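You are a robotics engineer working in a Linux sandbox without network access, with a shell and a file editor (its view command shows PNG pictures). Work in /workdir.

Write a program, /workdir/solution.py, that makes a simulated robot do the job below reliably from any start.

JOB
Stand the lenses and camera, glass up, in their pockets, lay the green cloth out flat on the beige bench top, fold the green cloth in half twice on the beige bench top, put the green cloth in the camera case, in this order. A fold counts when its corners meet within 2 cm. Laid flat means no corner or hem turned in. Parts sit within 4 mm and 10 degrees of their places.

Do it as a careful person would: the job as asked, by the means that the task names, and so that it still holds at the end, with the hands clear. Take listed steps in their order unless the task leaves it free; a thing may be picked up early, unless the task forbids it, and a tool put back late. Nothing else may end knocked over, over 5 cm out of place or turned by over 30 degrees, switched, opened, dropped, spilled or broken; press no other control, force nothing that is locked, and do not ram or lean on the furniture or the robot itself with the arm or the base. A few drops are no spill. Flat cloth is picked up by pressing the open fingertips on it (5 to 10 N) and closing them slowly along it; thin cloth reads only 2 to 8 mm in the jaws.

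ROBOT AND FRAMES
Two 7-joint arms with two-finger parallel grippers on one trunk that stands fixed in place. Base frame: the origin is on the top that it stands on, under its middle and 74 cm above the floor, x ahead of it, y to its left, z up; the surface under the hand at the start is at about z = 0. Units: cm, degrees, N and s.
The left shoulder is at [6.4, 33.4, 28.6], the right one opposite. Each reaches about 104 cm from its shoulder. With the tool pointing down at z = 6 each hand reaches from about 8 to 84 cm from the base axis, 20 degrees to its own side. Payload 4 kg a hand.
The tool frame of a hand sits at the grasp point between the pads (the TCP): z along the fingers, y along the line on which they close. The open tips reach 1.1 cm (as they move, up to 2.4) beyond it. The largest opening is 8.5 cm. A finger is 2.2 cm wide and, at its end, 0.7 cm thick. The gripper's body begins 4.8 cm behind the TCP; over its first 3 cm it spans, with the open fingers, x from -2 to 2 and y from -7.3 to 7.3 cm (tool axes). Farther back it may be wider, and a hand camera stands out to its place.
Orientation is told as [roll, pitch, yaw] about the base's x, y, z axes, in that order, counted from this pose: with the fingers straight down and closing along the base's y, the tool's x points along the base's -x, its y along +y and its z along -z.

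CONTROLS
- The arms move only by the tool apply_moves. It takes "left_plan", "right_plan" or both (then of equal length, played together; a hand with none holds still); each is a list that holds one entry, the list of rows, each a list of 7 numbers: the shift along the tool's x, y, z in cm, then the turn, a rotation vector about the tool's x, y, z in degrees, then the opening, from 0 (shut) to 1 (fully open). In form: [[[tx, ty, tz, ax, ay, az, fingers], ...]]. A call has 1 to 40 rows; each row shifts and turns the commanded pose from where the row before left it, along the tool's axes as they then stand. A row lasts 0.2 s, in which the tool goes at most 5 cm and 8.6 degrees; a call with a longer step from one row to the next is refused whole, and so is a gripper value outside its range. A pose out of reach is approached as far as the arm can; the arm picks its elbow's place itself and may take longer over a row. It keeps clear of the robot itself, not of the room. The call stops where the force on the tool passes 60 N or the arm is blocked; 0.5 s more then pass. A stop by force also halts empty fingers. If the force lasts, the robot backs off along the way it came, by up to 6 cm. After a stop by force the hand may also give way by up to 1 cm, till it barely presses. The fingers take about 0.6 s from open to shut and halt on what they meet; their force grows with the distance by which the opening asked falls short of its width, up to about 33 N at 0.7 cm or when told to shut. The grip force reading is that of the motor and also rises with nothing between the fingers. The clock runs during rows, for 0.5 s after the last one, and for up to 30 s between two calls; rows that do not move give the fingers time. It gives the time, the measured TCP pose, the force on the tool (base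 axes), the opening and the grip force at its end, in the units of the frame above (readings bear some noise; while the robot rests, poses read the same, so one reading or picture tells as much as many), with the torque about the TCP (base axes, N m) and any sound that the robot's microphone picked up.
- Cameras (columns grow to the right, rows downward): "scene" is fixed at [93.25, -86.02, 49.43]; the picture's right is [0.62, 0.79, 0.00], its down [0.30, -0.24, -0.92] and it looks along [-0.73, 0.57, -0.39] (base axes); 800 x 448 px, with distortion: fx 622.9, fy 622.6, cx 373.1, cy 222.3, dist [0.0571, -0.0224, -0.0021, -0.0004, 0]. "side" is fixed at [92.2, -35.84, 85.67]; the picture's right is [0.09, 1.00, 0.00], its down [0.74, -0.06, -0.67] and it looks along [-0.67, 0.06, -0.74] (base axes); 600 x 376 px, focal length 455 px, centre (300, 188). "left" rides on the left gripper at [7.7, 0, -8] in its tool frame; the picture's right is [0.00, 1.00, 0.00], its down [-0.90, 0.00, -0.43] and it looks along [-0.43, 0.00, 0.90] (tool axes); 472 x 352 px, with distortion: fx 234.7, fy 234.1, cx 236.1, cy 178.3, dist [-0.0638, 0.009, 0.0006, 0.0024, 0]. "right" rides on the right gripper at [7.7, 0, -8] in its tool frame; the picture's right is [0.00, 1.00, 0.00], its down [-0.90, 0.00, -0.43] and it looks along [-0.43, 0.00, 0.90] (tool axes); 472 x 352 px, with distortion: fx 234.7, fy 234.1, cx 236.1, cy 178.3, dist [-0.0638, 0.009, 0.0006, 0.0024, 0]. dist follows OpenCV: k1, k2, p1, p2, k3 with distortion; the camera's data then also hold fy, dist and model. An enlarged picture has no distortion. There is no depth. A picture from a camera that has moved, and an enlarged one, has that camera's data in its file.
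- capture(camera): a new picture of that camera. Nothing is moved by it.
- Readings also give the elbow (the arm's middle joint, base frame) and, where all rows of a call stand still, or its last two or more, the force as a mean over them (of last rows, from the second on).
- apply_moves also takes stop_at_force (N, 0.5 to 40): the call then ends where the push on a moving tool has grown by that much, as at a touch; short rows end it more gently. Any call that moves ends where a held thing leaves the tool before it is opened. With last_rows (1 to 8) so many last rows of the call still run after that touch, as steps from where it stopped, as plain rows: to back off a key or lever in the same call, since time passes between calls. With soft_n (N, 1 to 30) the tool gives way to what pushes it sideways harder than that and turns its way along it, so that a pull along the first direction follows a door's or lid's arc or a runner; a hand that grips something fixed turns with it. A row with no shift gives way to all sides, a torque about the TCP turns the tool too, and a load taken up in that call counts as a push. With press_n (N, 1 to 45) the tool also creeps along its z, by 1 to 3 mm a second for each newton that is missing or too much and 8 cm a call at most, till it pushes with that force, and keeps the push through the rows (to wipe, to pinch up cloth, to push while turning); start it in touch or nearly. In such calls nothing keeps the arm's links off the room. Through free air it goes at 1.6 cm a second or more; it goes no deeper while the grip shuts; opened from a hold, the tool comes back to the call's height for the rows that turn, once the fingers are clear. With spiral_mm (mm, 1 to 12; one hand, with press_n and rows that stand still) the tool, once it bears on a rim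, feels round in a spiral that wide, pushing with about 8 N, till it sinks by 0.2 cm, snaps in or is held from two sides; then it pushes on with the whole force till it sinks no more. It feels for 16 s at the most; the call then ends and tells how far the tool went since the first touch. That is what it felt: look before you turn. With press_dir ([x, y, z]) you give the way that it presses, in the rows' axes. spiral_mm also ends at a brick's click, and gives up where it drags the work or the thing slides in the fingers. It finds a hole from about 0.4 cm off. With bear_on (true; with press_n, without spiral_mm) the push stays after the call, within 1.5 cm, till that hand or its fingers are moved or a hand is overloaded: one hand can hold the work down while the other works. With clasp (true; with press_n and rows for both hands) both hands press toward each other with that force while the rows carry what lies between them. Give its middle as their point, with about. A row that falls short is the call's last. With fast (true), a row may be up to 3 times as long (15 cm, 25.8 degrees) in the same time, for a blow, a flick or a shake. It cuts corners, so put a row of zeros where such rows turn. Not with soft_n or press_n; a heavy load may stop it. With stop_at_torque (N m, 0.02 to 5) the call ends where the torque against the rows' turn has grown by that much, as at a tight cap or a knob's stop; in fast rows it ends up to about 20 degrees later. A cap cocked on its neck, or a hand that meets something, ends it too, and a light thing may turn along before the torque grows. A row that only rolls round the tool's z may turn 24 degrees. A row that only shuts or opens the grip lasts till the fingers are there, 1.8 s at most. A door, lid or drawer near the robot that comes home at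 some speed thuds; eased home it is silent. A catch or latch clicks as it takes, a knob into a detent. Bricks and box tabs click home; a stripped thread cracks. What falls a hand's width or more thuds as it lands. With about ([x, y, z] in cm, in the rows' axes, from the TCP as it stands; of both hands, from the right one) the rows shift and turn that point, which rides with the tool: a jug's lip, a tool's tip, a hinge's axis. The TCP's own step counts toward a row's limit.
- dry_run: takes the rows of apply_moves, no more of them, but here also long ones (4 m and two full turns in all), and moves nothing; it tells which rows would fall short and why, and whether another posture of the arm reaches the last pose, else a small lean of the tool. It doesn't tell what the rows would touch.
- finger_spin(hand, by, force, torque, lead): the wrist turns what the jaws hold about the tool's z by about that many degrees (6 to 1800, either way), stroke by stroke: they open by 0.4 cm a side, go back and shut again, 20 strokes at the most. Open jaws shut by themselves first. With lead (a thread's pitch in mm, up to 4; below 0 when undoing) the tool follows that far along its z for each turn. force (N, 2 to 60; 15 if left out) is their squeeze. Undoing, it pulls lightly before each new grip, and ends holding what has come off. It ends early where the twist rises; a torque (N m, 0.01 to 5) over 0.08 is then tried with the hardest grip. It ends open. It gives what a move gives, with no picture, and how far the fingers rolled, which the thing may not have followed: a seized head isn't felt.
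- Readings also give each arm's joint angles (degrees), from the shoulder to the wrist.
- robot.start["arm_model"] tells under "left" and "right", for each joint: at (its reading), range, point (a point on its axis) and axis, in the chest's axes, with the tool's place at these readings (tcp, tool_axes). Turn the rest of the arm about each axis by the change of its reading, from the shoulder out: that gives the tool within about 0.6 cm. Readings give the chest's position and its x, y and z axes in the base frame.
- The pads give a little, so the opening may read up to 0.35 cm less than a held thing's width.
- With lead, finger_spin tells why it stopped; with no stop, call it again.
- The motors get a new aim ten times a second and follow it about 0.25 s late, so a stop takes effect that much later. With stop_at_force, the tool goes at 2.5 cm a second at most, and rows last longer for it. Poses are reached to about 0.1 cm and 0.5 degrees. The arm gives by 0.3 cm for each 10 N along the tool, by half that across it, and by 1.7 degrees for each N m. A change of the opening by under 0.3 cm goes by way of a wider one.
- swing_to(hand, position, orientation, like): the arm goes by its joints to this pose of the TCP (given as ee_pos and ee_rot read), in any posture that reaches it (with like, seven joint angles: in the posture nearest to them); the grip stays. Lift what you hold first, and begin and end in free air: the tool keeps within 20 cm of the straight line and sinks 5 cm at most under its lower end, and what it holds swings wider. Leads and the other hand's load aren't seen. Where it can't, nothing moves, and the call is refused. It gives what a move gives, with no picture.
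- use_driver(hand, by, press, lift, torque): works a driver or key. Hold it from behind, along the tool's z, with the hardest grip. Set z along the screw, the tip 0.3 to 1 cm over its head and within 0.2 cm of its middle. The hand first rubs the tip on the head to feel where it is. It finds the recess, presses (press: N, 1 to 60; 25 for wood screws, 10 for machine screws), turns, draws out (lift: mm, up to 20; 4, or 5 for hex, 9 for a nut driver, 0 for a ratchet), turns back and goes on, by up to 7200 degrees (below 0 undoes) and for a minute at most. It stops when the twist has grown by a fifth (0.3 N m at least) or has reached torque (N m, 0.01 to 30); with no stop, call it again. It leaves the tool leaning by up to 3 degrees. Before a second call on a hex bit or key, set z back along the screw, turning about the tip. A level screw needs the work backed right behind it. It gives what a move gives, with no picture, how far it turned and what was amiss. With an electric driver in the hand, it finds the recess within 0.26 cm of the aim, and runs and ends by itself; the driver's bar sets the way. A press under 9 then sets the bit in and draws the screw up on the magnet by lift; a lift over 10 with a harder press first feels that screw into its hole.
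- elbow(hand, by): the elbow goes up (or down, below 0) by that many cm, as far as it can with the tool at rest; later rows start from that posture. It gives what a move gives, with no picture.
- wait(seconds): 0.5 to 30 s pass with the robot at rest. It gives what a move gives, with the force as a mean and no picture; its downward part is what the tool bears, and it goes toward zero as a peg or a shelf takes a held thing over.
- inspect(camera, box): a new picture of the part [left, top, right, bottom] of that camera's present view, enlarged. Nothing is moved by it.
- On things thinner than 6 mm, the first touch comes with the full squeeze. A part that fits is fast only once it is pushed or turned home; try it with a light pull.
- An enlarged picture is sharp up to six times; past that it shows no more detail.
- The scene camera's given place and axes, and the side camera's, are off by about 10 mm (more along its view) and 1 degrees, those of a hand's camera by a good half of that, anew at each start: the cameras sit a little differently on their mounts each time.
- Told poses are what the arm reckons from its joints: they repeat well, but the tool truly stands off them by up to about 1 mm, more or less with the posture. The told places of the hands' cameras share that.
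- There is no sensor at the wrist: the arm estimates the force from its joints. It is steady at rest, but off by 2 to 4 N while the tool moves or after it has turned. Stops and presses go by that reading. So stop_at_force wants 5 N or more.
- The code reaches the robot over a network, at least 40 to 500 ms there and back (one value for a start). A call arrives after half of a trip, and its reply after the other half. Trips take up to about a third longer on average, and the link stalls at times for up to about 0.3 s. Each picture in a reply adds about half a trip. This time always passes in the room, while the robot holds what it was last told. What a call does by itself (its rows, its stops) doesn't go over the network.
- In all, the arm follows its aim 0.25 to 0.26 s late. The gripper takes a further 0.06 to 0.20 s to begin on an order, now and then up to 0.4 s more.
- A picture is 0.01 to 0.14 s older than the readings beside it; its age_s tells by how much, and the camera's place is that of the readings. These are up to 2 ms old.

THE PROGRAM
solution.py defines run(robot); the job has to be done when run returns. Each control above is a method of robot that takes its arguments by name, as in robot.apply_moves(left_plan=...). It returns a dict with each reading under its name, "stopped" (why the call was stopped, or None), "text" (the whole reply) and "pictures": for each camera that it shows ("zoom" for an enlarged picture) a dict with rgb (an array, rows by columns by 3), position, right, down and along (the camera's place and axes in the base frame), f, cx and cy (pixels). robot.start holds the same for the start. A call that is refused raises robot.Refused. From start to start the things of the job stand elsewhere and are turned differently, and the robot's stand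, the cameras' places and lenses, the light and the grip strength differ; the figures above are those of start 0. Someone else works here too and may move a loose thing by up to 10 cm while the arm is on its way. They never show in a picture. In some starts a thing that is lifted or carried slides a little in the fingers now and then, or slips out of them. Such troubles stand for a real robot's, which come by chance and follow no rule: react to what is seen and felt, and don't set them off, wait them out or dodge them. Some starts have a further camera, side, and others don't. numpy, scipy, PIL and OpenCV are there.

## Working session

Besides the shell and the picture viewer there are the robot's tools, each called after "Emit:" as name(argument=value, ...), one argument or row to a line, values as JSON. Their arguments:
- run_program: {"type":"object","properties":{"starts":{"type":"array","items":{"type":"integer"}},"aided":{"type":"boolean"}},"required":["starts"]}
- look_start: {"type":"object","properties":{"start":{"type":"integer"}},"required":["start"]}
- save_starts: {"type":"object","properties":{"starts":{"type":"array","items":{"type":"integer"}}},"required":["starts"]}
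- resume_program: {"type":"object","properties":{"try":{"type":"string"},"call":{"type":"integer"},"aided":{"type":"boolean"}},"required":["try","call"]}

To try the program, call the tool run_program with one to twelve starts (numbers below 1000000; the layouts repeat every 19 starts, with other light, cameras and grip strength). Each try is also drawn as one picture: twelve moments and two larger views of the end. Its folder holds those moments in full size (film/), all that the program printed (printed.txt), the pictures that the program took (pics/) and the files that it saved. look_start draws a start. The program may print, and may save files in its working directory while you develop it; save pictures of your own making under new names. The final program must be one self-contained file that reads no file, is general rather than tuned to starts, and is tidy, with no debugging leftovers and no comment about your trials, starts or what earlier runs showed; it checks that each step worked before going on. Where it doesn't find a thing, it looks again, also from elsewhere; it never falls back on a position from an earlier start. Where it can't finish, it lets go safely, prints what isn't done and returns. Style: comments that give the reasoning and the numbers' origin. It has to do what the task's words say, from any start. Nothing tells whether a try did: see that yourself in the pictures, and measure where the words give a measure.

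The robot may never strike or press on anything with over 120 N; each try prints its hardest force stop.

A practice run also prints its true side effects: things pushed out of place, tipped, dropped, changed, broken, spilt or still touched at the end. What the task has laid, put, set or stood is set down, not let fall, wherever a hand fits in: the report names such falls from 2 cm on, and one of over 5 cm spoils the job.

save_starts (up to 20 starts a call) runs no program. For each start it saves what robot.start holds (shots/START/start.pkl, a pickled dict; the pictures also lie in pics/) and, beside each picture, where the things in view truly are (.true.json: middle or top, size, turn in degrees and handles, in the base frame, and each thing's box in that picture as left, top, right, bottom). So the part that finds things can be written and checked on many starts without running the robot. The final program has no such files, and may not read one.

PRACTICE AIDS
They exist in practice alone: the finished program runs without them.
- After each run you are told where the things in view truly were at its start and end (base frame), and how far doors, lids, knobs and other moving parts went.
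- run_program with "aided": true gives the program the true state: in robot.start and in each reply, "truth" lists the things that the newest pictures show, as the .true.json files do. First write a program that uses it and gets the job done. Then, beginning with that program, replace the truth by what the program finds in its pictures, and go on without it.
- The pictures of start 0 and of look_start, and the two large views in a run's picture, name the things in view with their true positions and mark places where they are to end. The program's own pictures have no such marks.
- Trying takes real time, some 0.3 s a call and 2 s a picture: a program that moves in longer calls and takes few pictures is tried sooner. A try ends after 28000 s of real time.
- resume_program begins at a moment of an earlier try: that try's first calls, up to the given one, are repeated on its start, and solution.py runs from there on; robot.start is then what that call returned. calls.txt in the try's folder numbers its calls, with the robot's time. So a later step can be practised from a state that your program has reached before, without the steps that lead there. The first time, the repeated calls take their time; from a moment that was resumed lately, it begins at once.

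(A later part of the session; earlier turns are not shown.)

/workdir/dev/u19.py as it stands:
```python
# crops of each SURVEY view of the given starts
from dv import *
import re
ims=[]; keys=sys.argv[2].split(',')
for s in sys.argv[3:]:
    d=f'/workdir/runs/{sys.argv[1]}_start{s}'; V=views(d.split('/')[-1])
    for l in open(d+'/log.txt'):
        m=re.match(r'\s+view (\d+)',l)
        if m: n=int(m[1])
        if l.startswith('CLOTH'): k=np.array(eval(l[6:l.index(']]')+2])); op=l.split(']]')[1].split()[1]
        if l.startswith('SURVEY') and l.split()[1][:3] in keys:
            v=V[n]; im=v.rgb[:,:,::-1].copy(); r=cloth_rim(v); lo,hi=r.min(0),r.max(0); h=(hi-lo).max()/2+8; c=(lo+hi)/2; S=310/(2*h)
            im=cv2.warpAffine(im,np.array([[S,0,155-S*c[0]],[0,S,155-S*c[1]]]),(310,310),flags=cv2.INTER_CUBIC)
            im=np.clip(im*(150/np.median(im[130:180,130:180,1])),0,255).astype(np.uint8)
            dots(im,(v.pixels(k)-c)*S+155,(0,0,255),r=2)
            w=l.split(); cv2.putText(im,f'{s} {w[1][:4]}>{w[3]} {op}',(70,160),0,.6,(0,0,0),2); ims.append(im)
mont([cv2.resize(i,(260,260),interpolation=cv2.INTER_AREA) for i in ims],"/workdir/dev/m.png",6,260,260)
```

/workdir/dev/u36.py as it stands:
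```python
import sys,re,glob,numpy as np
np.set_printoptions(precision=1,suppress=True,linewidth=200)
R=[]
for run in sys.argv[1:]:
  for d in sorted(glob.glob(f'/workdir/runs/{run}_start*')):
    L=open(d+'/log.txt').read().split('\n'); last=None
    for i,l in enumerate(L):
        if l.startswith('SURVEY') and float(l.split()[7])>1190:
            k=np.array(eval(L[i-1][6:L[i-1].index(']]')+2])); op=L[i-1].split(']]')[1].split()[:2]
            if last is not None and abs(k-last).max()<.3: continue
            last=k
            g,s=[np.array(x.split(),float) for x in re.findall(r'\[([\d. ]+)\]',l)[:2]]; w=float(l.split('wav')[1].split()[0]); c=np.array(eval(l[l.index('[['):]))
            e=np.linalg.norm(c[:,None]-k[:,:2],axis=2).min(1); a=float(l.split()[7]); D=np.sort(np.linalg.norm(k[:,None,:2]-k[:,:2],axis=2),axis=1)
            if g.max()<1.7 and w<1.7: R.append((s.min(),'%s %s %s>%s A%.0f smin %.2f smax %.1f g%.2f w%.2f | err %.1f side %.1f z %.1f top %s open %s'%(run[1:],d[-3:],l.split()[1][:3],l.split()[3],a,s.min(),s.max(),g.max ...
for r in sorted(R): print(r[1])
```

```bash
cd /workdir/dev && python3 u35.py 026; python3 u36.py 026
```

```text
26 171 1st v51 t99 v52 t95 w0.00 w0.16 S40.1 v54 a97 d28 x52 b3.5 c0.16 S31.1 => 1 0.98 [0.8 0.09 0.14 0.67] [35.09 35.44 35.7 35.57] wav 0.67
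26 171     v71 t108 w0.20 S33.2 !the cloth has slipped out => 0 0.31 [1.62 2.96 2.4 1.38] [ 1.75 38.34 26.58 35.79] wav 2.91
26 171     v76 t119 v77 t98 v78 t100 v79 t100 w0.20 S40.1 v81 a105 d27 x54 b2.9 c0.16 S32.2 => 0 0.97 [1.33 0.48 1.09 0.19] [35.29 35.34 35.73 33.59] wav 1.47
26 172 1st v47 t110 v48 t81 v49 t80 v50 t80 v51 t81 w0.00 w0.00 !the cloth's tail can't be => 0 0.17 [0.36 0.6 1.85 0.88] [12.11 12.56 18.25 19.91] wav 2.01
26 172     v55 t130 v56 t93 v57 t97 v58 t99 w0.09 w0.15 S40.3 v60 a101 d26 x54 b2.8 c0.15 S31.8 => 1 0.99 [0.45 0.05 0.42 0.21] [35.36 35.64 35.35 35.87] wav 0.66
26 173 1st v46 t64 v47 t62 v48 t64 v49 t63 w0.21 S40.1 v51 a99 d27 x55 b3.0 c0.16 S32.1 => 0 0.98 [1.15 0.44 0.12 0.2 ] [35.09 35.06 35.18 35.17] wav 0.66
26 173     v75 t113 w0.21 S39.1 v77 a101 d29 x54 b3.2 c0.16 S32.2 => 0 0.98 [1.63 0.52 0.38 0.6 ] [35.28 35.5 35.62 33.35] wav 2.02
26 174 1st v46 t98 v47 t95 w0.07 w0.17 S39.8 v49 a108 d27 x52 b3.2 c0.17 S31.6 => 1 0.97 [0.58 0.44 0.33 0.18] [34.44 35.12 35.08 35.14] wav 1.07
26 175 1st v48 t90 v49 t90 w0.00 w0.16 S39.8 v51 a106 d25 x51 b4.0 c0.16 S27.5 => 0 0.92 [0.64 1.11 0.09 0.67] [30.05 35.63 36.33 33.19] wav 1.63
26 175     v72 t93 w0.16 S28.8 v74 a135 d25 x49 b6.7 b1.1 b5.2 !the corner doesn't come t => 0 0.41 [ 0.63 0.1 10.63 0.08] [33.42 14.69 28.49 24.84] wav 6.78
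26 175     v83 t89 !the cloth's tail can't be => 0 0.17 [1.09 1.79 1.9 0.25] [12.97 19.88 8.32 16.37] wav 2.00
26 176 1st v47 t105 v48 t97 w0.06 w0.16 S39.9 v50 a100 d25 x53 b2.7 c0.16 S29.2 => 0 0.9 [0.39 0.22 0.21 0.27] [30.74 35.86 33.48 32.94] wav 1.46
26 181 1st v46 t112 v47 t95 v48 t97 w0.00 w0.88 S40.0 v50 a109 d26 x54 b3.2 c0.16 S32.8 => 0 0.9 [2.29 1. 0.12 0.37] [34.15 34.96 35.51 36.14] wav 4.47
26 181     v70 t98 w0.16 S32.8 v72 a107 d27 x49 b4.1 c0.16 S30.0 => 0 0.53 [2.75 0.09 0.91 0.02] [35.22 36.02 10.55 40.6 ] wav 1.08
26 182 1st v46 t54 v47 t59 v48 t61 v49 t62 v50 t60 !the cloth's tail can't be => 0 0.18 [0.19 8.87 0.66 0.83] [18.65 22.18 16.88 19.23] wav 3.36
26 182     v53 t130 v54 t110 v55 t97 v56 t99 w0.15 S39.9 v58 a116 d27 x52 b3.8 c0.15 S31.6 => 0 0.51 [2.37 0.05 1.04 1.52] [33.49 36.28 0.57 51.59] wav 2.62
26 182     v65 t114 w0.11 w0.11 v67 t90 w0.15 S35.5 v69 a98 d23 x51 b3.3 c0.15 S25.8 => 0 0.82 [0.52 0.56 0.13 0.13] [29.56 35.71 30.88 32.3 ] wav 1.10
26 183 1st v47 t89 v48 t89 w0.16 S39.8 v50 a101 d28 x52 b3.0 c0.16 S31.8 => 1 0.98 [0.38 0.36 0.34 0.25] [35.21 35.63 34.78 35.66] wav 0.59
26 184 1st v47 t54 v48 t56 w0.15 S39.9 v50 a107 d29 x53 b3.0 c0.15 S32.2 => 1 0.98 [0.79 0.52 0.16 0.22] [35.73 35.54 35.14 34.81] wav 0.49
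26 185 1st v46 t72 v47 t72 v48 t74 v49 t76 w0.16 S39.9 v51 a103 d27 x56 b2.6 c0.16 S32.4 => 1 0.98 [0.95 0.37 0.13 0.21] [34.93 35.8 35.33 35.39] wav 0.71
26 171 sha>0 A1236 smin 33.59 smax 35.7 g1.33 w1.47 | err 4.1 side 31.6 z 1.1 top 1.2 open 0.97
26 173 lay>0 A1228 smin 33.92 smax 35.9 g0.95 w1.21 | err 1.0 side 33.8 z 1.8 top 1.8 open 0.96
26 173 lay>0 A1215 smin 34.05 smax 35.5 g0.71 w1.14 | err 1.3 side 33.1 z 1.9 top 1.9 open 0.97
26 174 sha>1 A1222 smin 34.44 smax 35.1 g0.58 w1.07 | err 1.5 side 33.4 z 1.8 top 1.8 open 0.97
26 183 sha>1 A1245 smin 34.78 smax 35.7 g0.38 w0.59 | err 0.6 side 34.4 z 0.8 top 1.0 open 0.98
26 173 lay>1 A1233 smin 34.79 smax 36.0 g0.87 w1.14 | err 1.9 side 33.1 z 1.4 top 1.4 open 0.98
26 184 sha>1 A1237 smin 34.81 smax 35.7 g0.79 w0.49 | err 1.4 side 33.8 z 0.7 top 1.1 open 0.98
26 175 lay>1 A1242 smin 34.90 smax 35.8 g0.78 w0.94 | err 1.8 side 34.1 z 1.9 top 1.9 open 0.98
26 185 sha>1 A1243 smin 34.93 smax 35.8 g0.95 w0.71 | err 2.1 side 32.8 z 1.6 top 1.6 open 0.98
26 173 sha>0 A1234 smin 35.06 smax 35.2 g1.15 w0.66 | err 2.2 side 32.4 z 1.3 top 1.3 open 0.98
26 171 sha>1 A1254 smin 35.09 smax 35.7 g0.80 w0.67 | err 0.9 side 33.7 z 1.0 top 1.0 open 0.98
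26 176 lay>1 A1256 smin 35.11 smax 35.9 g0.91 w0.60 | err 1.3 side 34.4 z 2.0 top 2.0 open 0.99
26 182 lay>1 A1246 smin 35.11 smax 35.9 g0.66 w0.69 | err 1.7 side 33.7 z 2.1 top 2.1 open 0.98
26 181 lay>1 A1256 smin 35.18 smax 35.7 g0.85 w0.65 | err 0.9 side 34.6 z 1.4 top 1.5 open 0.99
26 172 sha>1 A1256 smin 35.35 smax 35.9 g0.45 w0.66 | err 0.7 side 34.9 z 1.0 top 1.0 open 0.99
```

```bash
cd /workdir/dev; python3 u19.py 026 sha,lay,tur,hal,qua,pac 171 173 175; cp m.png m1.png; python3 u19.py 026 sha,lay,tur,hal,qua,pac 176 181 182; cp m.png m2.png; grep -vE "^ *(look|zoom|move|call)" ../runs/026_start177/log.txt | cut -c1-200 | wc -l
```

```text
435
```

View /workdir/dev/m1.png

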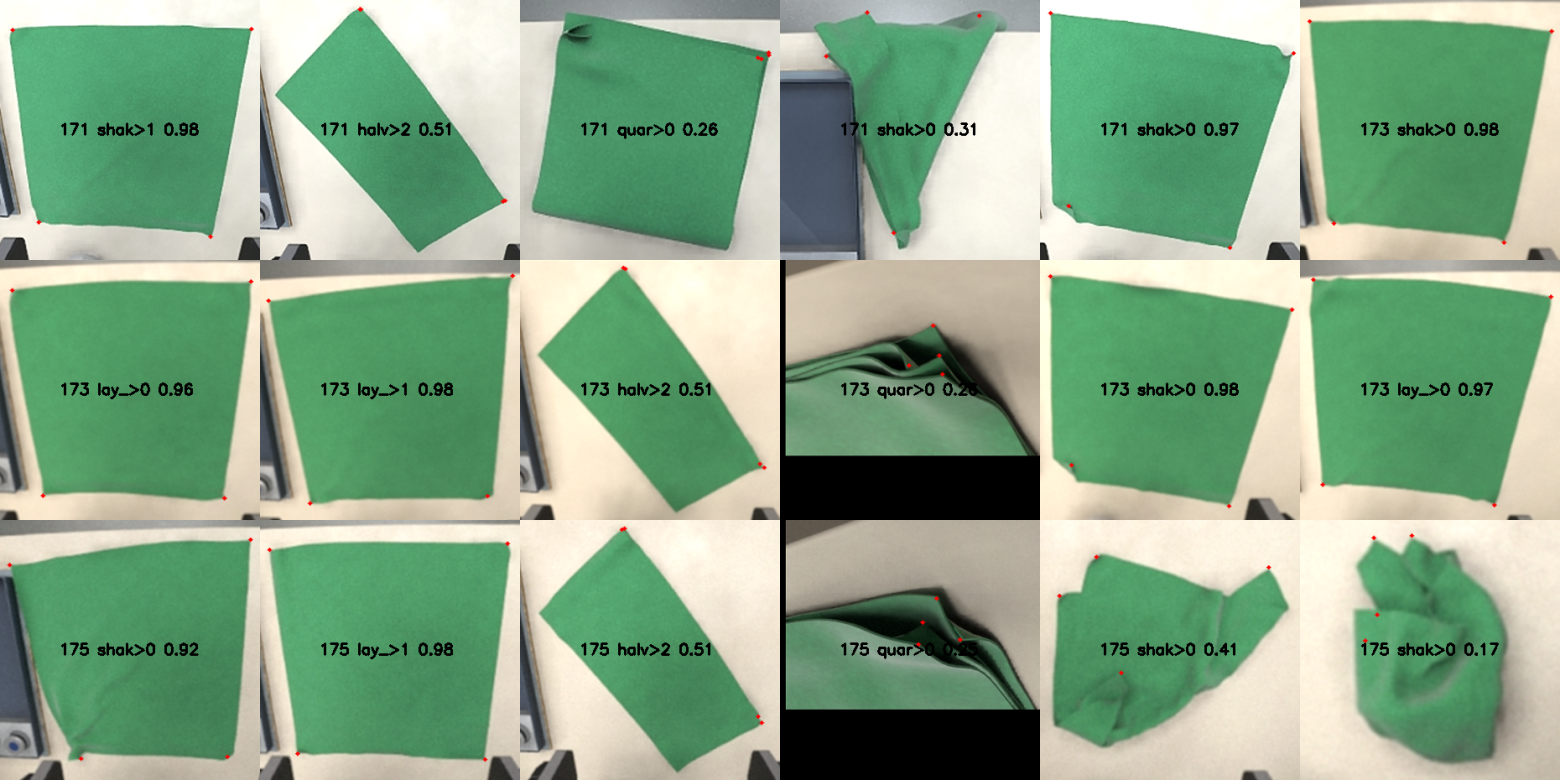

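View /workdir/dev/m2.png

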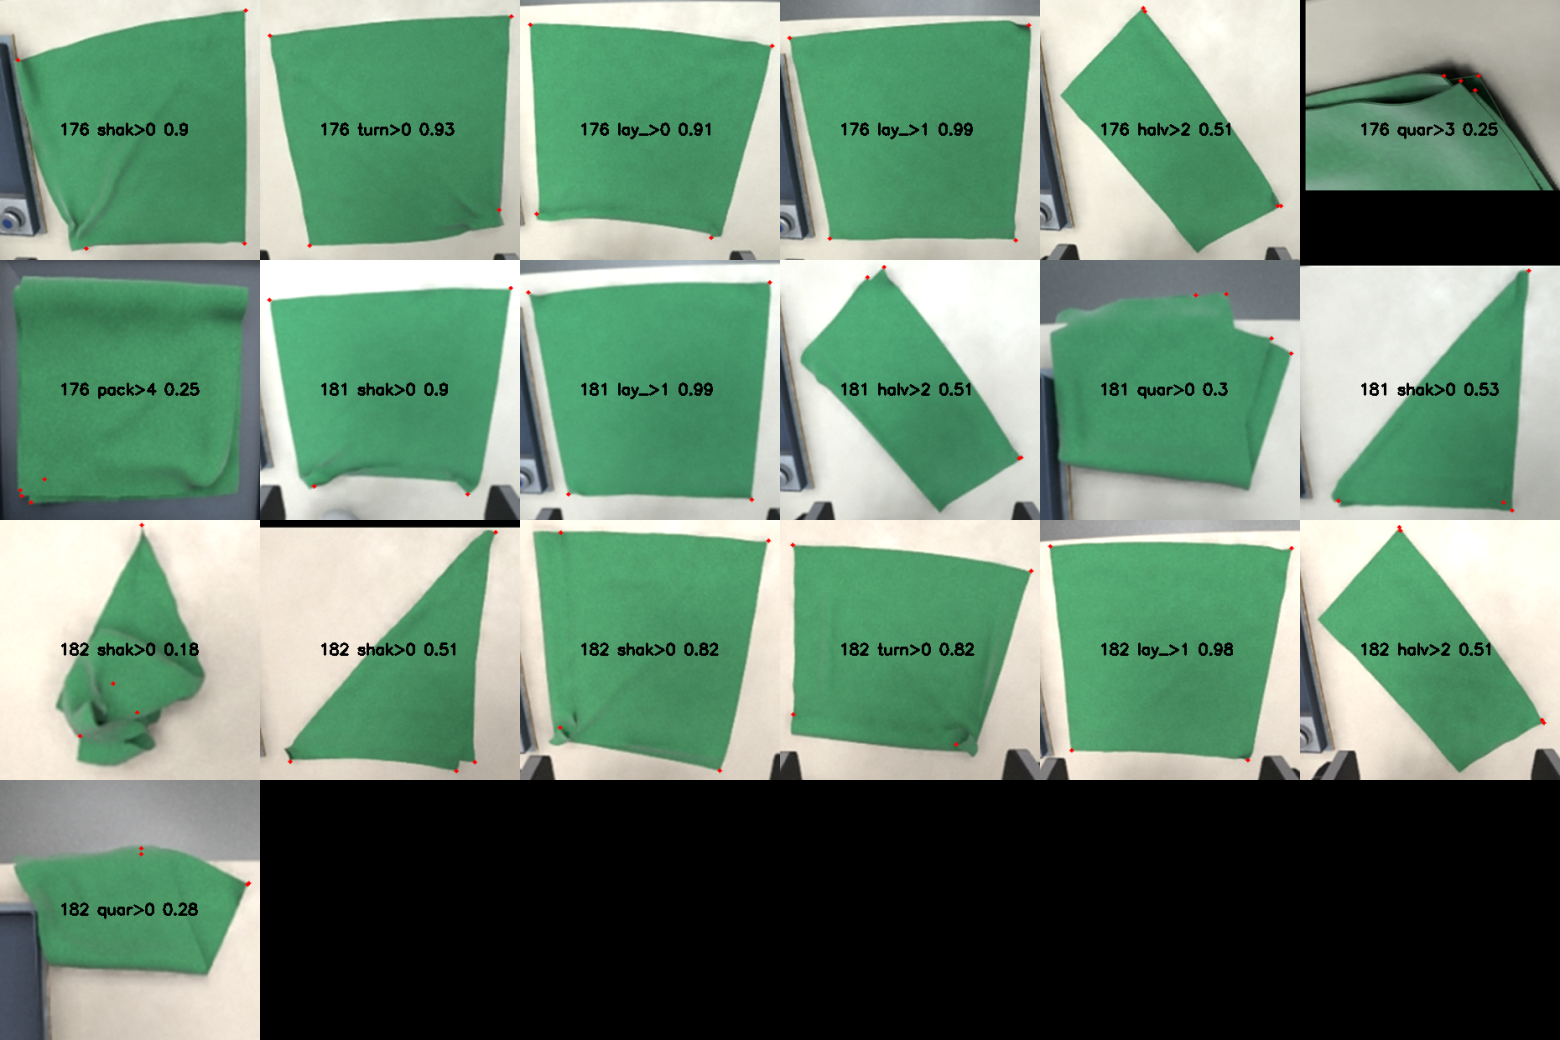

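```bash
cd /workdir/dev && cat hook.py resbase.py exp18.py | head -230
```

```text
# ---- dev instrumentation
import time as _t, pickle as _pk
np.set_printoptions(precision=2,suppress=True,linewidth=200)
_T0=_t.time(); _N=[0]; _TR={}; _V=[0]
def log(*a):
    with open('log.txt','a') as f: f.write(' '.join(str(x) for x in a)+'\n')
print=log
def trace(*a):
    if a[0]=="HANG": return getattr(a[1],"hanging",lambda:0)()
    log(*a)
_call=Rig.call
def _c(self,name,**k):
    try: r=_call(self,name,**k)
    except Trouble as e:
        log('   ! REFUSED',e); raise
    _N[0]+=1
    for t in r.get('truth',[]):
        if 'centre' in t: _TR[t['name']]=t
    if name not in('capture','inspect','dry_run'):
        hs=[h for h in HANDS if h+'_plan' in k or k.get('hand')==h]
        log('   #%d %.0fs/%.0f %s'%(_N[0],self.state['clock'],_t.time()-_T0,name[:5]),*['%s %s F%s w%.2f g%.0f el%s j%.0f'%(h[0],np.round(self.pose(h)[0],2),np.round(self.force(h)),self.width(h),self.state[h+'_gripper_force'],np.round(self.state[h+'_elbow']),self.state[h+'_joint angles'][2]) for h in hs],(r['stopped'] or '')[:110],*[l for l in r['text'].split('\n') if not l.startswith(('left','right','clock','chest','stopped'))])
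    return r
Rig.call=_c
_look=Rig.look
def _l(self,hand,points=None):
    v=_look(self,hand,points); _V[0]+=1; v.n=_V[0]
    pic=dict(next(iter(self.state['pictures'].values())))
    cv2.imwrite('v%03d.png'%v.n,pic.pop('rgb')[:,:,::-1])
    with open('views.pkl','ab') as f: _pk.dump(dict(n=v.n,pic=pic,hand=hand,pose={h:self.pose(h) for h in HANDS},width={h:self.width(h) for h in HANDS},mount=self.mount[hand].copy(),truth=dict(_TR),call=_N[0]),f)
    log('   view',v.n,hand,'#%d'%_N[0])
    return v
Rig.look=_l
def snap(rig,cam='side'):
    if cam in rig.robot.start['pictures']: rig.call('capture',camera=cam)
def cl():
    t=_TR.get('green cloth')
    if t: log('CLOTH',t['own_corners'],t['top_z'],t['lies_open'],{k:v for k,v in t.items() if k not in('name','centre','corners','own_corners','top_z','lies_open')} or '')
    return t
_LAY={0: [27.1, -67.5], 1: [28.1, -77.1], 2: [24.6, -73.0], 3: [23.2, -37.6], 4: [26.1, -71.9], 5: [21.8, -78.6], 6: [28.1, -74.6], 7: [28.6, -42.7], 8: [22.5, -44.7], 9: [24.8, -38.3], 10: [24.9, -75.2], 11: [27.0, -72.6], 12: [28.9, -43.8], 13: [28.2, -78.8], 14: [22.5, -39.7], 15: [24.3, -77.2], 16: [18.4, -73.6], 17: [23.0, -74.4], 18: [18.5, -43.6]}
def layout():
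    c=_TR['green cloth']['centre'][:2]
    return min(_LAY,key=lambda k:length(np.subtract(_LAY[k],c)))

class _R:
    def __init__(s,robot): s._r=robot; s.start=dict(robot.start); s.Refused=robot.Refused
    def __getattr__(s,n): return getattr(s._r,n)
_FIX={}; _Z=[0]
def zoom(rig,p,half=20,cam=None,tag=''):
    cam=cam or 'scene'
    if cam not in _FIX:
        try: _FIX[cam]=rig.call('capture',camera=cam)['pictures'][cam]
        except Trouble: _FIX[cam]=None
    c=_FIX[cam]
    if c is None: return
    d=np.asarray(p,float)-c['position']; z=d@c['along']; u=c['f']*(d@c['right'])/z+c['cx']; v=c['f']*(d@c['down'])/z+c['cy']; h=half*c['f']/z
    H,W=c['rgb'].shape[:2]; h=min(h,H/1.4-1); u=np.clip(u,h,W-h); v=np.clip(v,.7*h,H-.7*h)
    r=rig.call('inspect',camera=cam,box=[int(u-h),int(v-.7*h),int(u+h),int(v+.7*h)])
    _Z[0]+=1; cv2.imwrite('z%02d_%s.png'%(_Z[0],tag),r['pictures']['zoom']['rgb'][:,:,::-1]); log('   zoom',_Z[0],tag); cl()
def resumed(robot):
    key=np.r_[robot.start['right_ee_pos'],robot.start['left_ee_pos']]
    for t in robot.start.get('truth',[]):
        if 'centre' in t: _TR[t['name']]=t
    cc=_TR['green cloth']['centre']
    e=min(_RES,key=lambda e:length(key-e[2])+length(np.subtract(cc,e[5])))
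    log('RESUMED',e[0],e[1],length(key-e[2]),length(np.subtract(cc,e[5]))); cl()
    r=_R(robot); r.start['pictures']=dict(robot.start['pictures']); r.start['pictures']['left']=robot.capture(camera='left')['pictures']['left']; _N[0]=e[1]+1
    rig=Rig(r); scene=Scene(rig); scene.case=Case(*e[4])
    for h in HANDS: rig.mount[h][:]=e[3][h]
    v=rig.first_view['right']
    return e[0],rig,scene,Outline(v,cloth_rim(v))
_run=run
def run(robot):
    import traceback
    try: go(robot)
    except SystemExit: pass
    except Exception: log('EXC',traceback.format_exc())
def report(f,name,stage):
    f.stage=stage; o=f.survey(); t=cl(); c,g=o.corners(); k=np.array(t['own_corners'])
    D=np.sort(length(k[:,None]-k),axis=1)
    log('SURVEY',name,'->',f.judge(o),'miss %.1f'%(D[:,1].max() if stage==FLAT else D.max()),'area %.0f'%o.area,'gaps',g,'sides',length(c-np.roll(c,-1,0)),'wav %.2f'%o.waviness(c),c[:,:2].round(1).tolist())
    return o

_G=Fingers
class Fingers(_G):
    def peek(self,hand='right',at=None):
        self.rig.look(hand,box_points(self.tip(hand)+UP if at is None else at,3.5)); cl()
    def clamp(self,edge):
        log('CLAMP',edge); cl()
        try: _G.clamp(self,edge)
        finally: self.peek()
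    def turn_round(self,*a):
        Folding.last='turn'; _G.turn_round(self,*a)
def note(last,s,o):
    t=cl(); c,g=o.corners(); k=np.array(t['own_corners']); D=np.sort(length(k[:,None]-k),axis=1)
    log('SURVEY',last,'->',s,'miss %.1f'%(D[:,1].max() if last=='halve' else D.max()),'area %.0f'%o.area,'gaps',g,'sides',length(c-np.roll(c,-1,0)),'wav %.2f'%o.waviness(c),c[:,:2].round(1).tolist())
_F=Folding
class Folding(_F):
    last='heap'; forced=False
    def hanging(self):
        f=self.fingers
        if self.last in('quarter',): log('HELD',self.last,[f.tip(h).round(2).tolist() for h in HANDS]); f.peek()
    def corner_below(self,hand):
        c=_F.corner_below(self,hand); log('corner',hand,c); cl(); return c
    def judge(self,o):
        s=_F.judge(self,o); note(self.last,s,o)
        T=_t.time()-_T0
        if T>TMAX and s<QUARTERED or s==0 and T>TMAX-600: raise SystemExit
        return s
def _w(n):
    def f(self,*a):
        Folding.last=n; return getattr(_F,n)(self,*a)
    setattr(Folding,n,f)
for n in 'shake_out lay_again halve quarter pack'.split(): _w(n)
def go(robot):
    global KEY
    for t in robot.start.get('truth',[]):
        if 'centre' in t: _TR[t['name']]=t
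    KEY=layout(); log('VARIANT',KEY); _run(robot); log('END')
TMAX=4400
```

```bash
cd /workdir && cat src/g_pinch.py src/i_main.py
```

```text
# ---------------------------------------------------------------- holding the cloth

# The fingers come down opening cm apart on a line with the bearing way, and meet at spot. At an
# edge the outer one is lower by drop, to reach the bench beside the cloth. route lists the places
# that they are to be carried through, each with the turn (degrees) that they have made by then.
Pinch = collections.namedtuple("Pinch", "spot way opening at_edge drop route")
HOVER = 5.0
# What the shut fingers read: up to 0.03 cm on nothing, up to 0.13 on a fringe that would slip out,
# 0.15 to 0.33 on two to four layers, and over 0.5 if the cloth is wedged across them.
SOMETHING, FIRM, WEDGED = 0.04, 0.135, 0.45


def edge_pinch(place, inward, bite, route=(), drop=0.13):
    """One finger holds the cloth down, bite cm inside its edge; the other sweeps the edge up to it."""
    return Pinch(place + bite * heading(inward), inward, bite + 1.4, True, drop, route)


def ridge_pinch(spot, across, opening):
    """Both fingers stand on the cloth and push up a ridge between them."""
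    return Pinch(spot, across, opening, False, 0.0, ())


def clamp_pose(tip, lean, opening):
    """The right hand's pose, pointing down and toward the robot, with the end of the lower pad at tip."""
    axes = tool_axes(90, lean, 180)
    return tip - axes @ (0, -opening / 2, tip_reach(opening)), axes, opening


class Fingers:
    """Pinches the cloth, carries it and lets it go."""

    def __init__(self, scene):
        self.scene, self.rig = scene, scene.rig

    def tip(self, hand):
        p, axes = self.rig.pose(hand)
        return p + tip_reach(0) * axes[:, 2]

    def holds(self, hand, width=SOMETHING):
        rig = self.rig
        return rig.opening[hand] == 0 and rig.width(hand) > width and rig.squeeze(hand) > 1

    def poses(self, hand, pinch, relief):
        """Costs and poses for touching down, the cheapest first. The tool may only tilt about the
        line on which it closes, so that both fingers touch."""
        way = heading(pinch.way)
        middle = pinch.spot - pinch.at_edge * pinch.opening / 2 * way
        roll = turn(heading(pinch.way - 90), np.degrees(pinch.drop / pinch.opening))
        options = []
        for flip, tilt in itertools.product((90, -90), range(-48, 49, 4)):
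            axes = roll @ turn(way, tilt) @ tool_axes(pinch.way + flip)
            p = middle - axes @ (-np.clip(5 * axes[2, 0], -0.7, 0.7), 0, tip_reach(pinch.opening))
            p[2] = self.scene.case.height(middle) - axes[2, 2] * tip_reach(pinch.opening) + 1.1 * abs(axes[2, 0])
            load = max(strain(hand, p + up * UP, axes) for up in (0, HOVER))
            later = 0
            for place, turned in pinch.route if load < 1.3 else ():
                pose = easy_pose(hand, place, turn(UP, turned) @ axes, pinch.way + turned)
                later = max(later, strain(hand, *pose))
                # A last joint that has to go the long way round would wring the cloth.
                if abs(unwound(hand, *pose)[1] - unwound(hand, p, axes)[1] - turned) > 180:
                    later = 3
            points = posed(hand_skin(round(pinch.opening, 1)), (p, axes))
            blocked = relief.room(points, 0.4) < -0.3 or relief.cramped(points)
            cost = 300 * max(load - 0.97, 0) + 150 * max(later - 0.97, 0) + 2 * load + tilt ** 2 / (20 if pinch.at_edge else 40) + 200 * blocked
            options.append((cost, (p, axes)))
        return sorted(options, key=lambda option: option[0])

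    def plan(self, pinches):
        """The cost of these pinches, and poses for them that keep the two hands apart."""
        rig, relief = self.rig, self.scene.relief()
        options = []
        for hand in HANDS:
            if hand in pinches:
                pinch = pinches[hand]
                follow = pinch.at_edge * pinch.opening / 2 * heading(pinch.way)
                options.append([(cost, (p, axes), arm_balls(hand, p + follow, axes, pinch.opening))
                                for cost, (p, axes) in self.poses(hand, pinch, relief)[:36]])
            else:
                options.append([(0, rig.pose(hand), arm_balls(hand, *rig.pose(hand), rig.width(hand)))])
        cost, left, right = min(((left[0] + right[0] + 20 * max(3 - clearance(left[2], right[2]), 0), left[1], right[1])
                                 for left, right in itertools.product(*options)), key=lambda pair: pair[0])
        return cost, {"left": left, "right": right}

    def approach(self, outline, pinches):
        """Brings each hand named over its pinch; gives the poses, set right by a close look."""
        cost, poses = self.plan(pinches)
        trace("take", pinches, cost, [lean_and_yaw(poses[hand][1]) for hand in pinches])
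        if cost > 70 * len(pinches):
            raise Trouble("the cloth can't be reached there")
        for hand in sorted(pinches, reverse=True):
            p, axes = poses[hand]
            self.scene.travel(hand, (p + HOVER * UP, axes), round(pinches[hand].opening, 1), other_stays=True)
            poses[hand] = p + outline.shift_in(self.rig.look(hand), pinches[hand].spot), axes
        return poses

    def take(self, outline, pinches, tries=4):
        """Pinches the cloth with each hand named. A hand that gets no firm hold tries again."""
        poses = self.approach(outline, pinches)
        for roll in (3, -3, 3, -3)[:tries]:
            self.close(pinches, self.touch_down(pinches, poses))
            pinches = {hand: pinch for hand, pinch in pinches.items() if not self.holds(hand, FIRM)}
            if not pinches:
                return
            for hand, pinch in pinches.items():
                p, axes = poses[hand]
                pinches[hand] = pinch._replace(opening=pinch.opening + 0.7)  # a longer stretch buckles sooner
                if pinch.at_edge:  # by turns harder on the bench and on the cloth
                    poses[hand] = p + 0.35 * heading(pinch.way), turn(heading(pinch.way - 90), roll) @ axes
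        self.rig.move({hand: [(*raised(self.rig.pose(hand), up), 4.0) for up in (0, 6)] for hand in pinches})
        raise Trouble("the fingers get no firm hold of the cloth")

    def touch_down(self, pinches, poses):
        """Sets the open fingertips down at these poses. Gives what each hand reads for a push of 8 N."""
        rig = self.rig
        rig.glide({hand: [(*raised(poses[hand], up), pinch.opening) for up in (0.7 + 1.8 * pinch.at_edge, 0.7)]
                   for hand, pinch in pinches.items()}, speed=10, rest=1)
        pushes = {hand: 8 + float(np.clip(rig.force(hand)[2], -2.5, 5)) for hand in pinches}  # nothing is touched yet
        for hand in pinches:
            rig.move({hand: [rig.pose(hand)]}, rest=5, press_n=pushes[hand], press_dir=(-poses[hand][1][2]).tolist())
        return pushes

    def close(self, pinches, pushes):
        """Shuts the fingers along the bench and lifts them off it; those of both hands at once, since
        the cloth follows the first to close."""
        rig, paths = self.rig, {}
        for hand, pinch in pinches.items():
            p, axes = rig.pose(hand)
            # The tool backs off as the closing tips advance, and at an edge it follows the outer finger.
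            paths[hand] = [(p + pinch.at_edge * pinch.opening / 2 * heading(pinch.way)
                            - (tip_reach(0) - tip_reach(pinch.opening)) * axes[:, 2], axes, 0.0)]
        rig.move(paths, speed=3, rest=1, press_n=float(np.mean(list(pushes.values()))),
                 press_dir=unit(-sum(rig.pose(hand)[1][2] for hand in pinches)).tolist())
        for hand in pinches:
            self.tighten(hand)
        rig.move({hand: [raised(rig.pose(hand), 1.2)] for hand in pinches}, speed=3)
        for hand in pinches:
            trace("pinch", hand, self.rig.width(hand), self.rig.squeeze(hand), self.tip(hand))

    def tighten(self, hand):
        """Only a first touch under 0.6 cm comes with the full squeeze, so a weak grip is made anew."""
        rig = self.rig
        for up in (0.15, 0.25, 0.25):
            if rig.squeeze(hand) < 14 or rig.width(hand) > WEDGED and up < 0.2:
                trace("regrip", rig.width(hand), rig.squeeze(hand))
                rig.move({hand: [(*raised(rig.pose(hand), up), opening) for opening in (rig.width(hand) + 0.4, 0.0)]},
                         rest=1)

    def slide(self, outline, spot, across, shift, turned):
        """Presses the right hand's open fingertips on the cloth, and shifts and turns it on the bench."""
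        rig, pinches = self.rig, {"right": ridge_pinch(spot, across, 8.0)}
        push = self.touch_down(pinches, self.approach(outline, pinches))["right"]
        p, axes = rig.pose("right")
        rig.move({"right": [(p + shift, turn(UP, turned) @ axes)]}, speed=6, rest=1, press_n=push,
                 press_dir=(-axes[2]).tolist())
        rig.move({"right": [raised(rig.pose("right"), 4)]}, speed=10)

    def turn_round(self, middle, goal):
        """Presses the spread cloth at two spots of a diagonal and gives it a quarter turn to the left,
        while its middle goes to goal."""
        rig = self.rig
        ways = {hand: [easy_pose(hand, middle + min(2 * share, 1) * (goal - middle) + 0.4 * UP
                                 + SIDE[hand] * 14 * heading(45 + 90 * share), tool_axes(90 + 90 * share, lean, -90))
                       for share in np.linspace(0, 1, 7)] for hand, lean in (("right", 0), ("left", 20))}
        for hand, way in ways.items():
            self.scene.travel(hand, raised(way[0], HOVER), 0.5, other_stays=True)
        pushes = self.touch_down(dict.fromkeys(ways, ridge_pinch(middle, 0, 0.5)), {hand: way[0] for hand, way in ways.items()})
        rig.move({hand: [raised(pose, rig.pose(hand)[0][2] - way[0][0][2]) for pose in way[1:]] for hand, way in ways.items()},
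                 speed=8, rest=1, press_n=float(np.mean(list(pushes.values()))))
        rig.move({hand: [raised(rig.pose(hand), 7)] for hand in HANDS}, speed=10)

    def clamp(self, edge):
        """Takes the corner that hangs over this point of the bench's edge flat between the right hand's
        pads, with all its layers and without a crease. The lower fingertip goes round under it and
        comes up 0.8 cm before the bench; the tool leans as far as the wrist allows."""
        rig = self.rig
        way = [clamp_pose(edge + (out, 0, up), lean, opening) for out, up, lean, opening in (
            (4.4, 4, 25, 8.5), (4.4, -1.5, 25, 8.5), (3.3, -3.4, 34, 8.5), (0.8, -4.5, 42, 8.5),
            (0.8, 1.1, 37, 8.5), (0.8, 1.1, 35, 5.5), (0.8, 1.1, 33, 2.5), (0.8, 1.1, 30, 0))]
        self.scene.travel("right", way[0][:2])
        rig.glide({"right": way[1:]}, speed=6, rest=1)
        self.tighten("right")
        trace("clamp", "right", rig.width("right"), rig.squeeze("right"), self.tip("right"))
        if not self.holds("right"):
            raise Trouble("the corner isn't in the fingers")

    def carry(self, ways, speed=15, **options):
        """Takes each hand named through its list of steps, each the arguments of easy_pose."""
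        self.rig.glide({hand: [easy_pose(hand, np.array(tip, float), *more) for tip, *more in way]
                        for hand, way in ways.items()}, speed=speed, **options)
        if not all(map(self.holds, ways)):
            raise Trouble("the cloth has slipped out")

    def release(self, onward, opening=4.0, smooth=False):
        """Opens each hand named and takes it on by its vector, which tips the held end over and outward.
        With smooth, the trailing finger goes as far again, low enough to stroke it flat."""
        rig, ways = self.rig, {}
        for hand, shift in onward.items():
            low = posed(hand_skin(0.0), rig.pose(hand))[:, 2].min()
            steps = [(1, low - 0.3), (1.4, 0.2), (2, 0.2), (2, 8)] if smooth else [(1, low + 0.3), (1, low + 6)]
            ways[hand] = []
            for far, z in [(0, low + 0.1)] * 3 + steps:
                pose = easy_pose(hand, at_height(self.tip(hand) + far * shift, z), rig.pose(hand)[1])
                ways[hand].append((*raised(pose, z - posed(hand_skin(opening), pose)[:, 2].min()), opening))
        rig.move(ways, speed=10)


# ---------------------------------------------------------------- the job

def run(robot):
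    rig = Rig(robot)
    scene = Scene(rig)
    if not attempt(scene.get_bearings):
        print("Nothing is done: the case wasn't found.")
        return
    stowing, folding = Stowing(scene), Folding(scene)
    stowing.run()
    attempt(lambda: let_go(rig))
    if all(map(scene.seated, SHAPES)):
        folding.run()
        attempt(folding.put_down)
        attempt(lambda: scene.park("left"))
        attempt(lambda: scene.check_pockets("right"))
        stowing.run()  # in case a part has been knocked since
        attempt(lambda: let_go(rig))
    for hand in HANDS:
        attempt(lambda: scene.park(hand))
    undone = [f"standing the {name} in its pocket" for name in SHAPES if not scene.seated(name)]
    undone += ["laying the cloth flat", "the first fold", "the second fold", "putting the cloth in the case"][folding.stage:]
    print("Not done: " + "; ".join(undone) + "." if undone else "All done.")
```

```bash
cd /workdir/runs && grep -E "^SURVEY quarter" 026_start1*/log.txt | cut -c1-260; grep -h "^CLAMP" 026_start171/log.txt | head -2; for s in 182; do echo == $s; awk '/SURVEY halve/{p=1} p{print} /SURVEY quarter/{p=0}' 026_start$s/log.txt | cut -c1-230; done
```

```text
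026_start171/log.txt:SURVEY quarter -> 0 miss 1.4 area 326 gaps [0.11 0.15 0.14 0.42] sides [18.31 18.02 18.14 18.1 ] wav 0.38 [[40.7, -23.9], [37.1, -41.9], [54.8, -45.1], [58.5, -27.4]]
026_start172/log.txt:SURVEY quarter -> 3 miss 1.5 area 329 gaps [0.36 0.06 0.75 0.03] sides [18.76 18.15 17.87 17.95] wav 0.43 [[38.4, -23.6], [36.5, -42.2], [54.5, -44.0], [56.2, -26.2]]
026_start173/log.txt:SURVEY quarter -> 0 miss 1.6 area 324 gaps [0.35 0.2  0.29 0.44] sides [18.21 17.75 18.48 17.87] wav 0.31 [[36.0, -24.3], [37.2, -42.5], [54.9, -41.9], [53.8, -23.4]]
026_start174/log.txt:SURVEY quarter -> 3 miss 0.3 area 320 gaps [0.2  0.19 0.33 0.18] sides [18.25 17.66 17.96 17.76] wav 0.21 [[38.3, -20.5], [36.6, -38.7], [54.2, -40.0], [56.0, -22.2]]
026_start175/log.txt:SURVEY quarter -> 0 miss 2.0 area 322 gaps [0.23 0.33 0.8  0.3 ] sides [18.6  18.27 18.02 17.64] wav 0.58 [[38.5, -24.7], [36.9, -43.3], [55.1, -44.7], [56.0, -26.7]]
026_start176/log.txt:SURVEY quarter -> 3 miss 1.1 area 322 gaps [0.15 0.35 0.31 0.26] sides [18.53 18.01 18.28 17.28] wav 0.32 [[36.5, -23.3], [36.7, -41.9], [54.7, -41.2], [53.8, -22.9]]
026_start181/log.txt:SURVEY quarter -> 0 miss 11.5 area 377 gaps [0.27 0.1  0.1  0.15] sides [19.76 11.7  23.56 14.88] wav 6.40 [[43.1, -20.0], [40.7, -39.6], [51.9, -43.1], [58.0, -20.3]]
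026_start182/log.txt:SURVEY quarter -> 0 miss 15.3 area 331 gaps [0.27 0.24 0.4  0.52] sides [19.75 12.12 28.66 13.49] wav 2.99 [[45.1, -20.8], [43.8, -40.5], [54.9, -45.2], [58.0, -16.7]]
026_start183/log.txt:SURVEY quarter -> 3 miss 0.8 area 324 gaps [0.19 0.13 0.27 0.51] sides [18.55 17.66 18.47 17.66] wav 0.42 [[38.1, -18.4], [36.8, -36.9], [54.4, -38.3], [55.7, -19.9]]
026_start184/log.txt:SURVEY quarter -> 3 miss 0.6 area 324 gaps [0.14 0.21 0.31 0.13] sides [18.46 17.75 18.25 17.25] wav 0.35 [[37.6, -23.2], [37.2, -41.7], [54.9, -41.7], [54.9, -23.4]]
026_start185/log.txt:SURVEY quarter -> 3 miss 1.3 area 327 gaps [0.39 0.12 0.27 0.09] sides [18.75 17.8  17.78 17.66] wav 0.70 [[38.0, -17.9], [36.3, -36.6], [54.0, -38.0], [55.5, -20.2]]
CLAMP [ 57.2  -41.95   0.  ]
CLAMP [ 57.2  -36.36   0.  ]
== 182
SURVEY halve -> 2 miss 1.3 area 638 gaps [0.35 0.22 0.45 0.16] sides [35.28 18.13 36.23 18.07] wav 0.73 [[43.3, -22.2], [15.7, -44.2], [26.6, -58.8], [54.8, -36.1]]
take {'right': Pinch(spot=array([ 47.32, -35.46,   0.  ]), way=265.69496167233467, opening=8.0, at_edge=False, drop=0.0, route=())} 1.4239480190284723 [(array([ 0., -0.,  0.]), 175.69496167233467)]
   #288 765s/3729 apply r [ 47.38 -35.51   6.26] F[0. 0. 0.] w8.06 g0 el[ 30. -42.  62.] j-24 
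   #289 766s/3732 elbow r [ 47.4  -35.47   6.25] F[ 1. -0.  0.] w8.06 g0 el[ 30. -40.  63.] j-16 
   view 81 right #290
shift_in [ 0.  0. -0.] 0.59 226.53
   #291 769s/3740 apply r [ 47.35 -35.47   1.97] F[1. 1. 2.] w8.06 g0 el[ 33. -40.  61.] j-13 
   #292 771s/3751 apply r [ 47.42 -35.43   1.4 ] F[-0.  1. 11.] w8.13 g3 el[ 33. -39.  60.] j-12 
   #293 774s/3773 apply r [ 53.71 -36.08   1.52] F[ 1.  0. 12.] w7.75 g4 el[ 35. -41.  58.] j-15 
   #294 775s/3784 apply r [ 53.61 -36.05   3.21] F[ 1. -1.  2.] w8.06 g0 el[ 34. -41.  59.] j-15 stopped in row 2 (right hand): the held thing left the tool; the commanded pose is now the measured one
   #295 779s/3791 apply r [ 45.06 -36.09  23.83] F[ 1. -1.  1.] w8.51 g0 el[  9. -36.  70.] j-25 
   view 82 right #296
beyond 3.6686657669431497 2.2785340966494516
CLAMP [ 57.4  -36.09   0.  ]
CLOTH [[60.3, -36.3, -2.5], [60.3, -36.6, -1.8], [34.6, -59.3, 1.4], [34.5, -59.4, 0.1]] 1.4 0.5 
   #297 784s/3801 apply r [ 58.42 -36.01   6.8 ] F[-1. -1.  2.] w8.51 g0 el[ 43. -35.  48.] j2 
   #298 790s/3827 apply r [ 59.42 -36.19   3.23] F[-1. -2.  3.] w0.19 g42 el[ 46. -35.  42.] j4 
clamp right 0.19 42.2 [ 58.23 -36.19   1.14]
   view 83 right #299
CLOTH [[59.7, -36.4, 3.6], [59.7, -36.6, 3.8], [34.7, -59.2, 1.4], [34.6, -59.3, 0.1]] 3.8 0.5 
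take {'left': Pinch(spot=array([ 48.75, -26.33,   0.  ]), way=-138.35868418457278, opening=4.199999999999999, at_edge=True, drop=0.2, route=[(array([ 55.4 , -28.57,   2.  ]), -41.64131581542722)])} 8.299225717472975 [(array([-10.7
   #300 795s/3870 apply l [ 50.58 -25.05   7.42] F[ 0.  2. -0.] w4.22 g0 el[27.  2. 48.] j12 
   view 84 left #301
shift_in [ 0.7  0.  -0. ] 1.03 203.3
   #302 798s/3890 apply l [ 51.23 -24.95   3.09] F[2. 0. 0.] w4.22 g0 el[28.  2. 46.] j11 
   #303 800s/3908 apply l [ 51.31 -25.02   2.45] F[-1.  3.  7.] w4.22 g1 el[28.  2. 46.] j11 
   #304 802s/3935 apply l [ 49.94 -26.51   2.65] F[3. 3. 9.] w0.19 g6 el[28.  1. 45.] j11 
regrip 0.19 6.5
   #305 804s/3951 apply l [ 49.79 -26.58   2.63] F[1. 2. 8.] w0.15 g40 el[28.  1. 46.] j11 
   #306 805s/3961 apply l [ 49.61 -26.35   3.16] F[ 2.  1. -1.] w0.15 g40 el[28.  1. 46.] j11 
pinch left 0.15 40.5 [ 49.85 -26.8    0.81]
   #307 810s/3997 apply l [ 61.32 -27.65  38.94] F[3. 1. 0.] w0.15 g40 el[27.  9. 56.] j7 r [ 62.23 -42.07  39.28] F[ 0. -0. -0.] w0.19 g42 el[ 31. -45.  60.] j-6 
   #308 818s/4091 apply l [ 44.43 -28.03  10.37] F[0. 1. 1.] w0.15 g40 el[28.  3. 48.] j2 r [ 45.21 -42.02   9.94] F[-2. -1.  3.] w0.19 g42 el[ 36. -44.  56.] j5 
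   view 85 left #309
corner left [ 55.11 -27.68   0.  ]
CLOTH [[45.3, -42.4, 10.3], [45.1, -42.6, 10.5], [54.7, -44.8, 0.1], [54.2, -44.4, 1.5]] 10.5 0.29 
   view 86 right #310
corner right [ 54.55 -44.32   0.  ]
CLOTH [[45.3, -42.4, 10.4], [45.1, -42.6, 10.5], [54.7, -44.8, 0.1], [54.2, -44.4, 1.5]] 10.5 0.29 
BELOW [ 54.06 -29.98   0.  ] [ 52.76 -42.46   0.  ]
   #311 822s/4126 apply l [ 53.67 -29.43   4.68] F[0. 1. 1.] w0.15 g40 el[30.  1. 42.] j6 r [ 53.68 -43.48   3.54] F[-3.  1.  2.] w0.19 g42 el[ 42. -47.  46.] j4 
HELD quarter [[54.05, -29.94, 2.36], [52.75, -42.46, 1.57]]
   view 87 right #312
CLOTH [[53.7, -43.9, 4.0], [53.5, -44.1, 4.1], [55.0, -45.1, 0.1], [54.5, -44.7, 1.6]] 4.1 0.26 
   #313 825s/4156 apply l [ 55.03 -29.81  10.65] F[-0. -4. -6.] w2.74 g0 el[30.  2. 44.] j5 
   #314 828s/4176 apply r [ 56.31 -46.29  10.29] F[-4. -2.  2.] w2.51 g0 el[ 41. -47.  46.] j5 
   #315 833s/4205 apply l [40.06  7.47 30.06] F[0. 0. 0.] w8.47 g0 el[14. 23. 69.] j24 
   #316 838s/4216 apply r [ 41.14 -36.26  20.05] F[ 3. -1.  1.] w8.47 g0 el[  8. -36.  70.] j-31 
   view 88 right #317
   #318 842s/4224 apply r [ 45.3  -30.94  37.04] F[ 3. -1. -0.] w8.47 g0 el[  5. -33.  71.] j-34 
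   view 89 right #319
CLOTH [[59.4, -32.6, -6.3], [60.1, -32.6, -6.0], [54.8, -45.2, 0.1], [54.5, -44.6, 1.6]] 2.8 0.28 
SURVEY quarter -> 0 miss 15.3 area 331 gaps [0.27 0.24 0.4  0.52] sides [19.75 12.12 28.66 13.49] wav 2.99 [[45.1, -20.8], [43.8, -40.5], [54.9, -45.2], [58.0, -16.7]]
```

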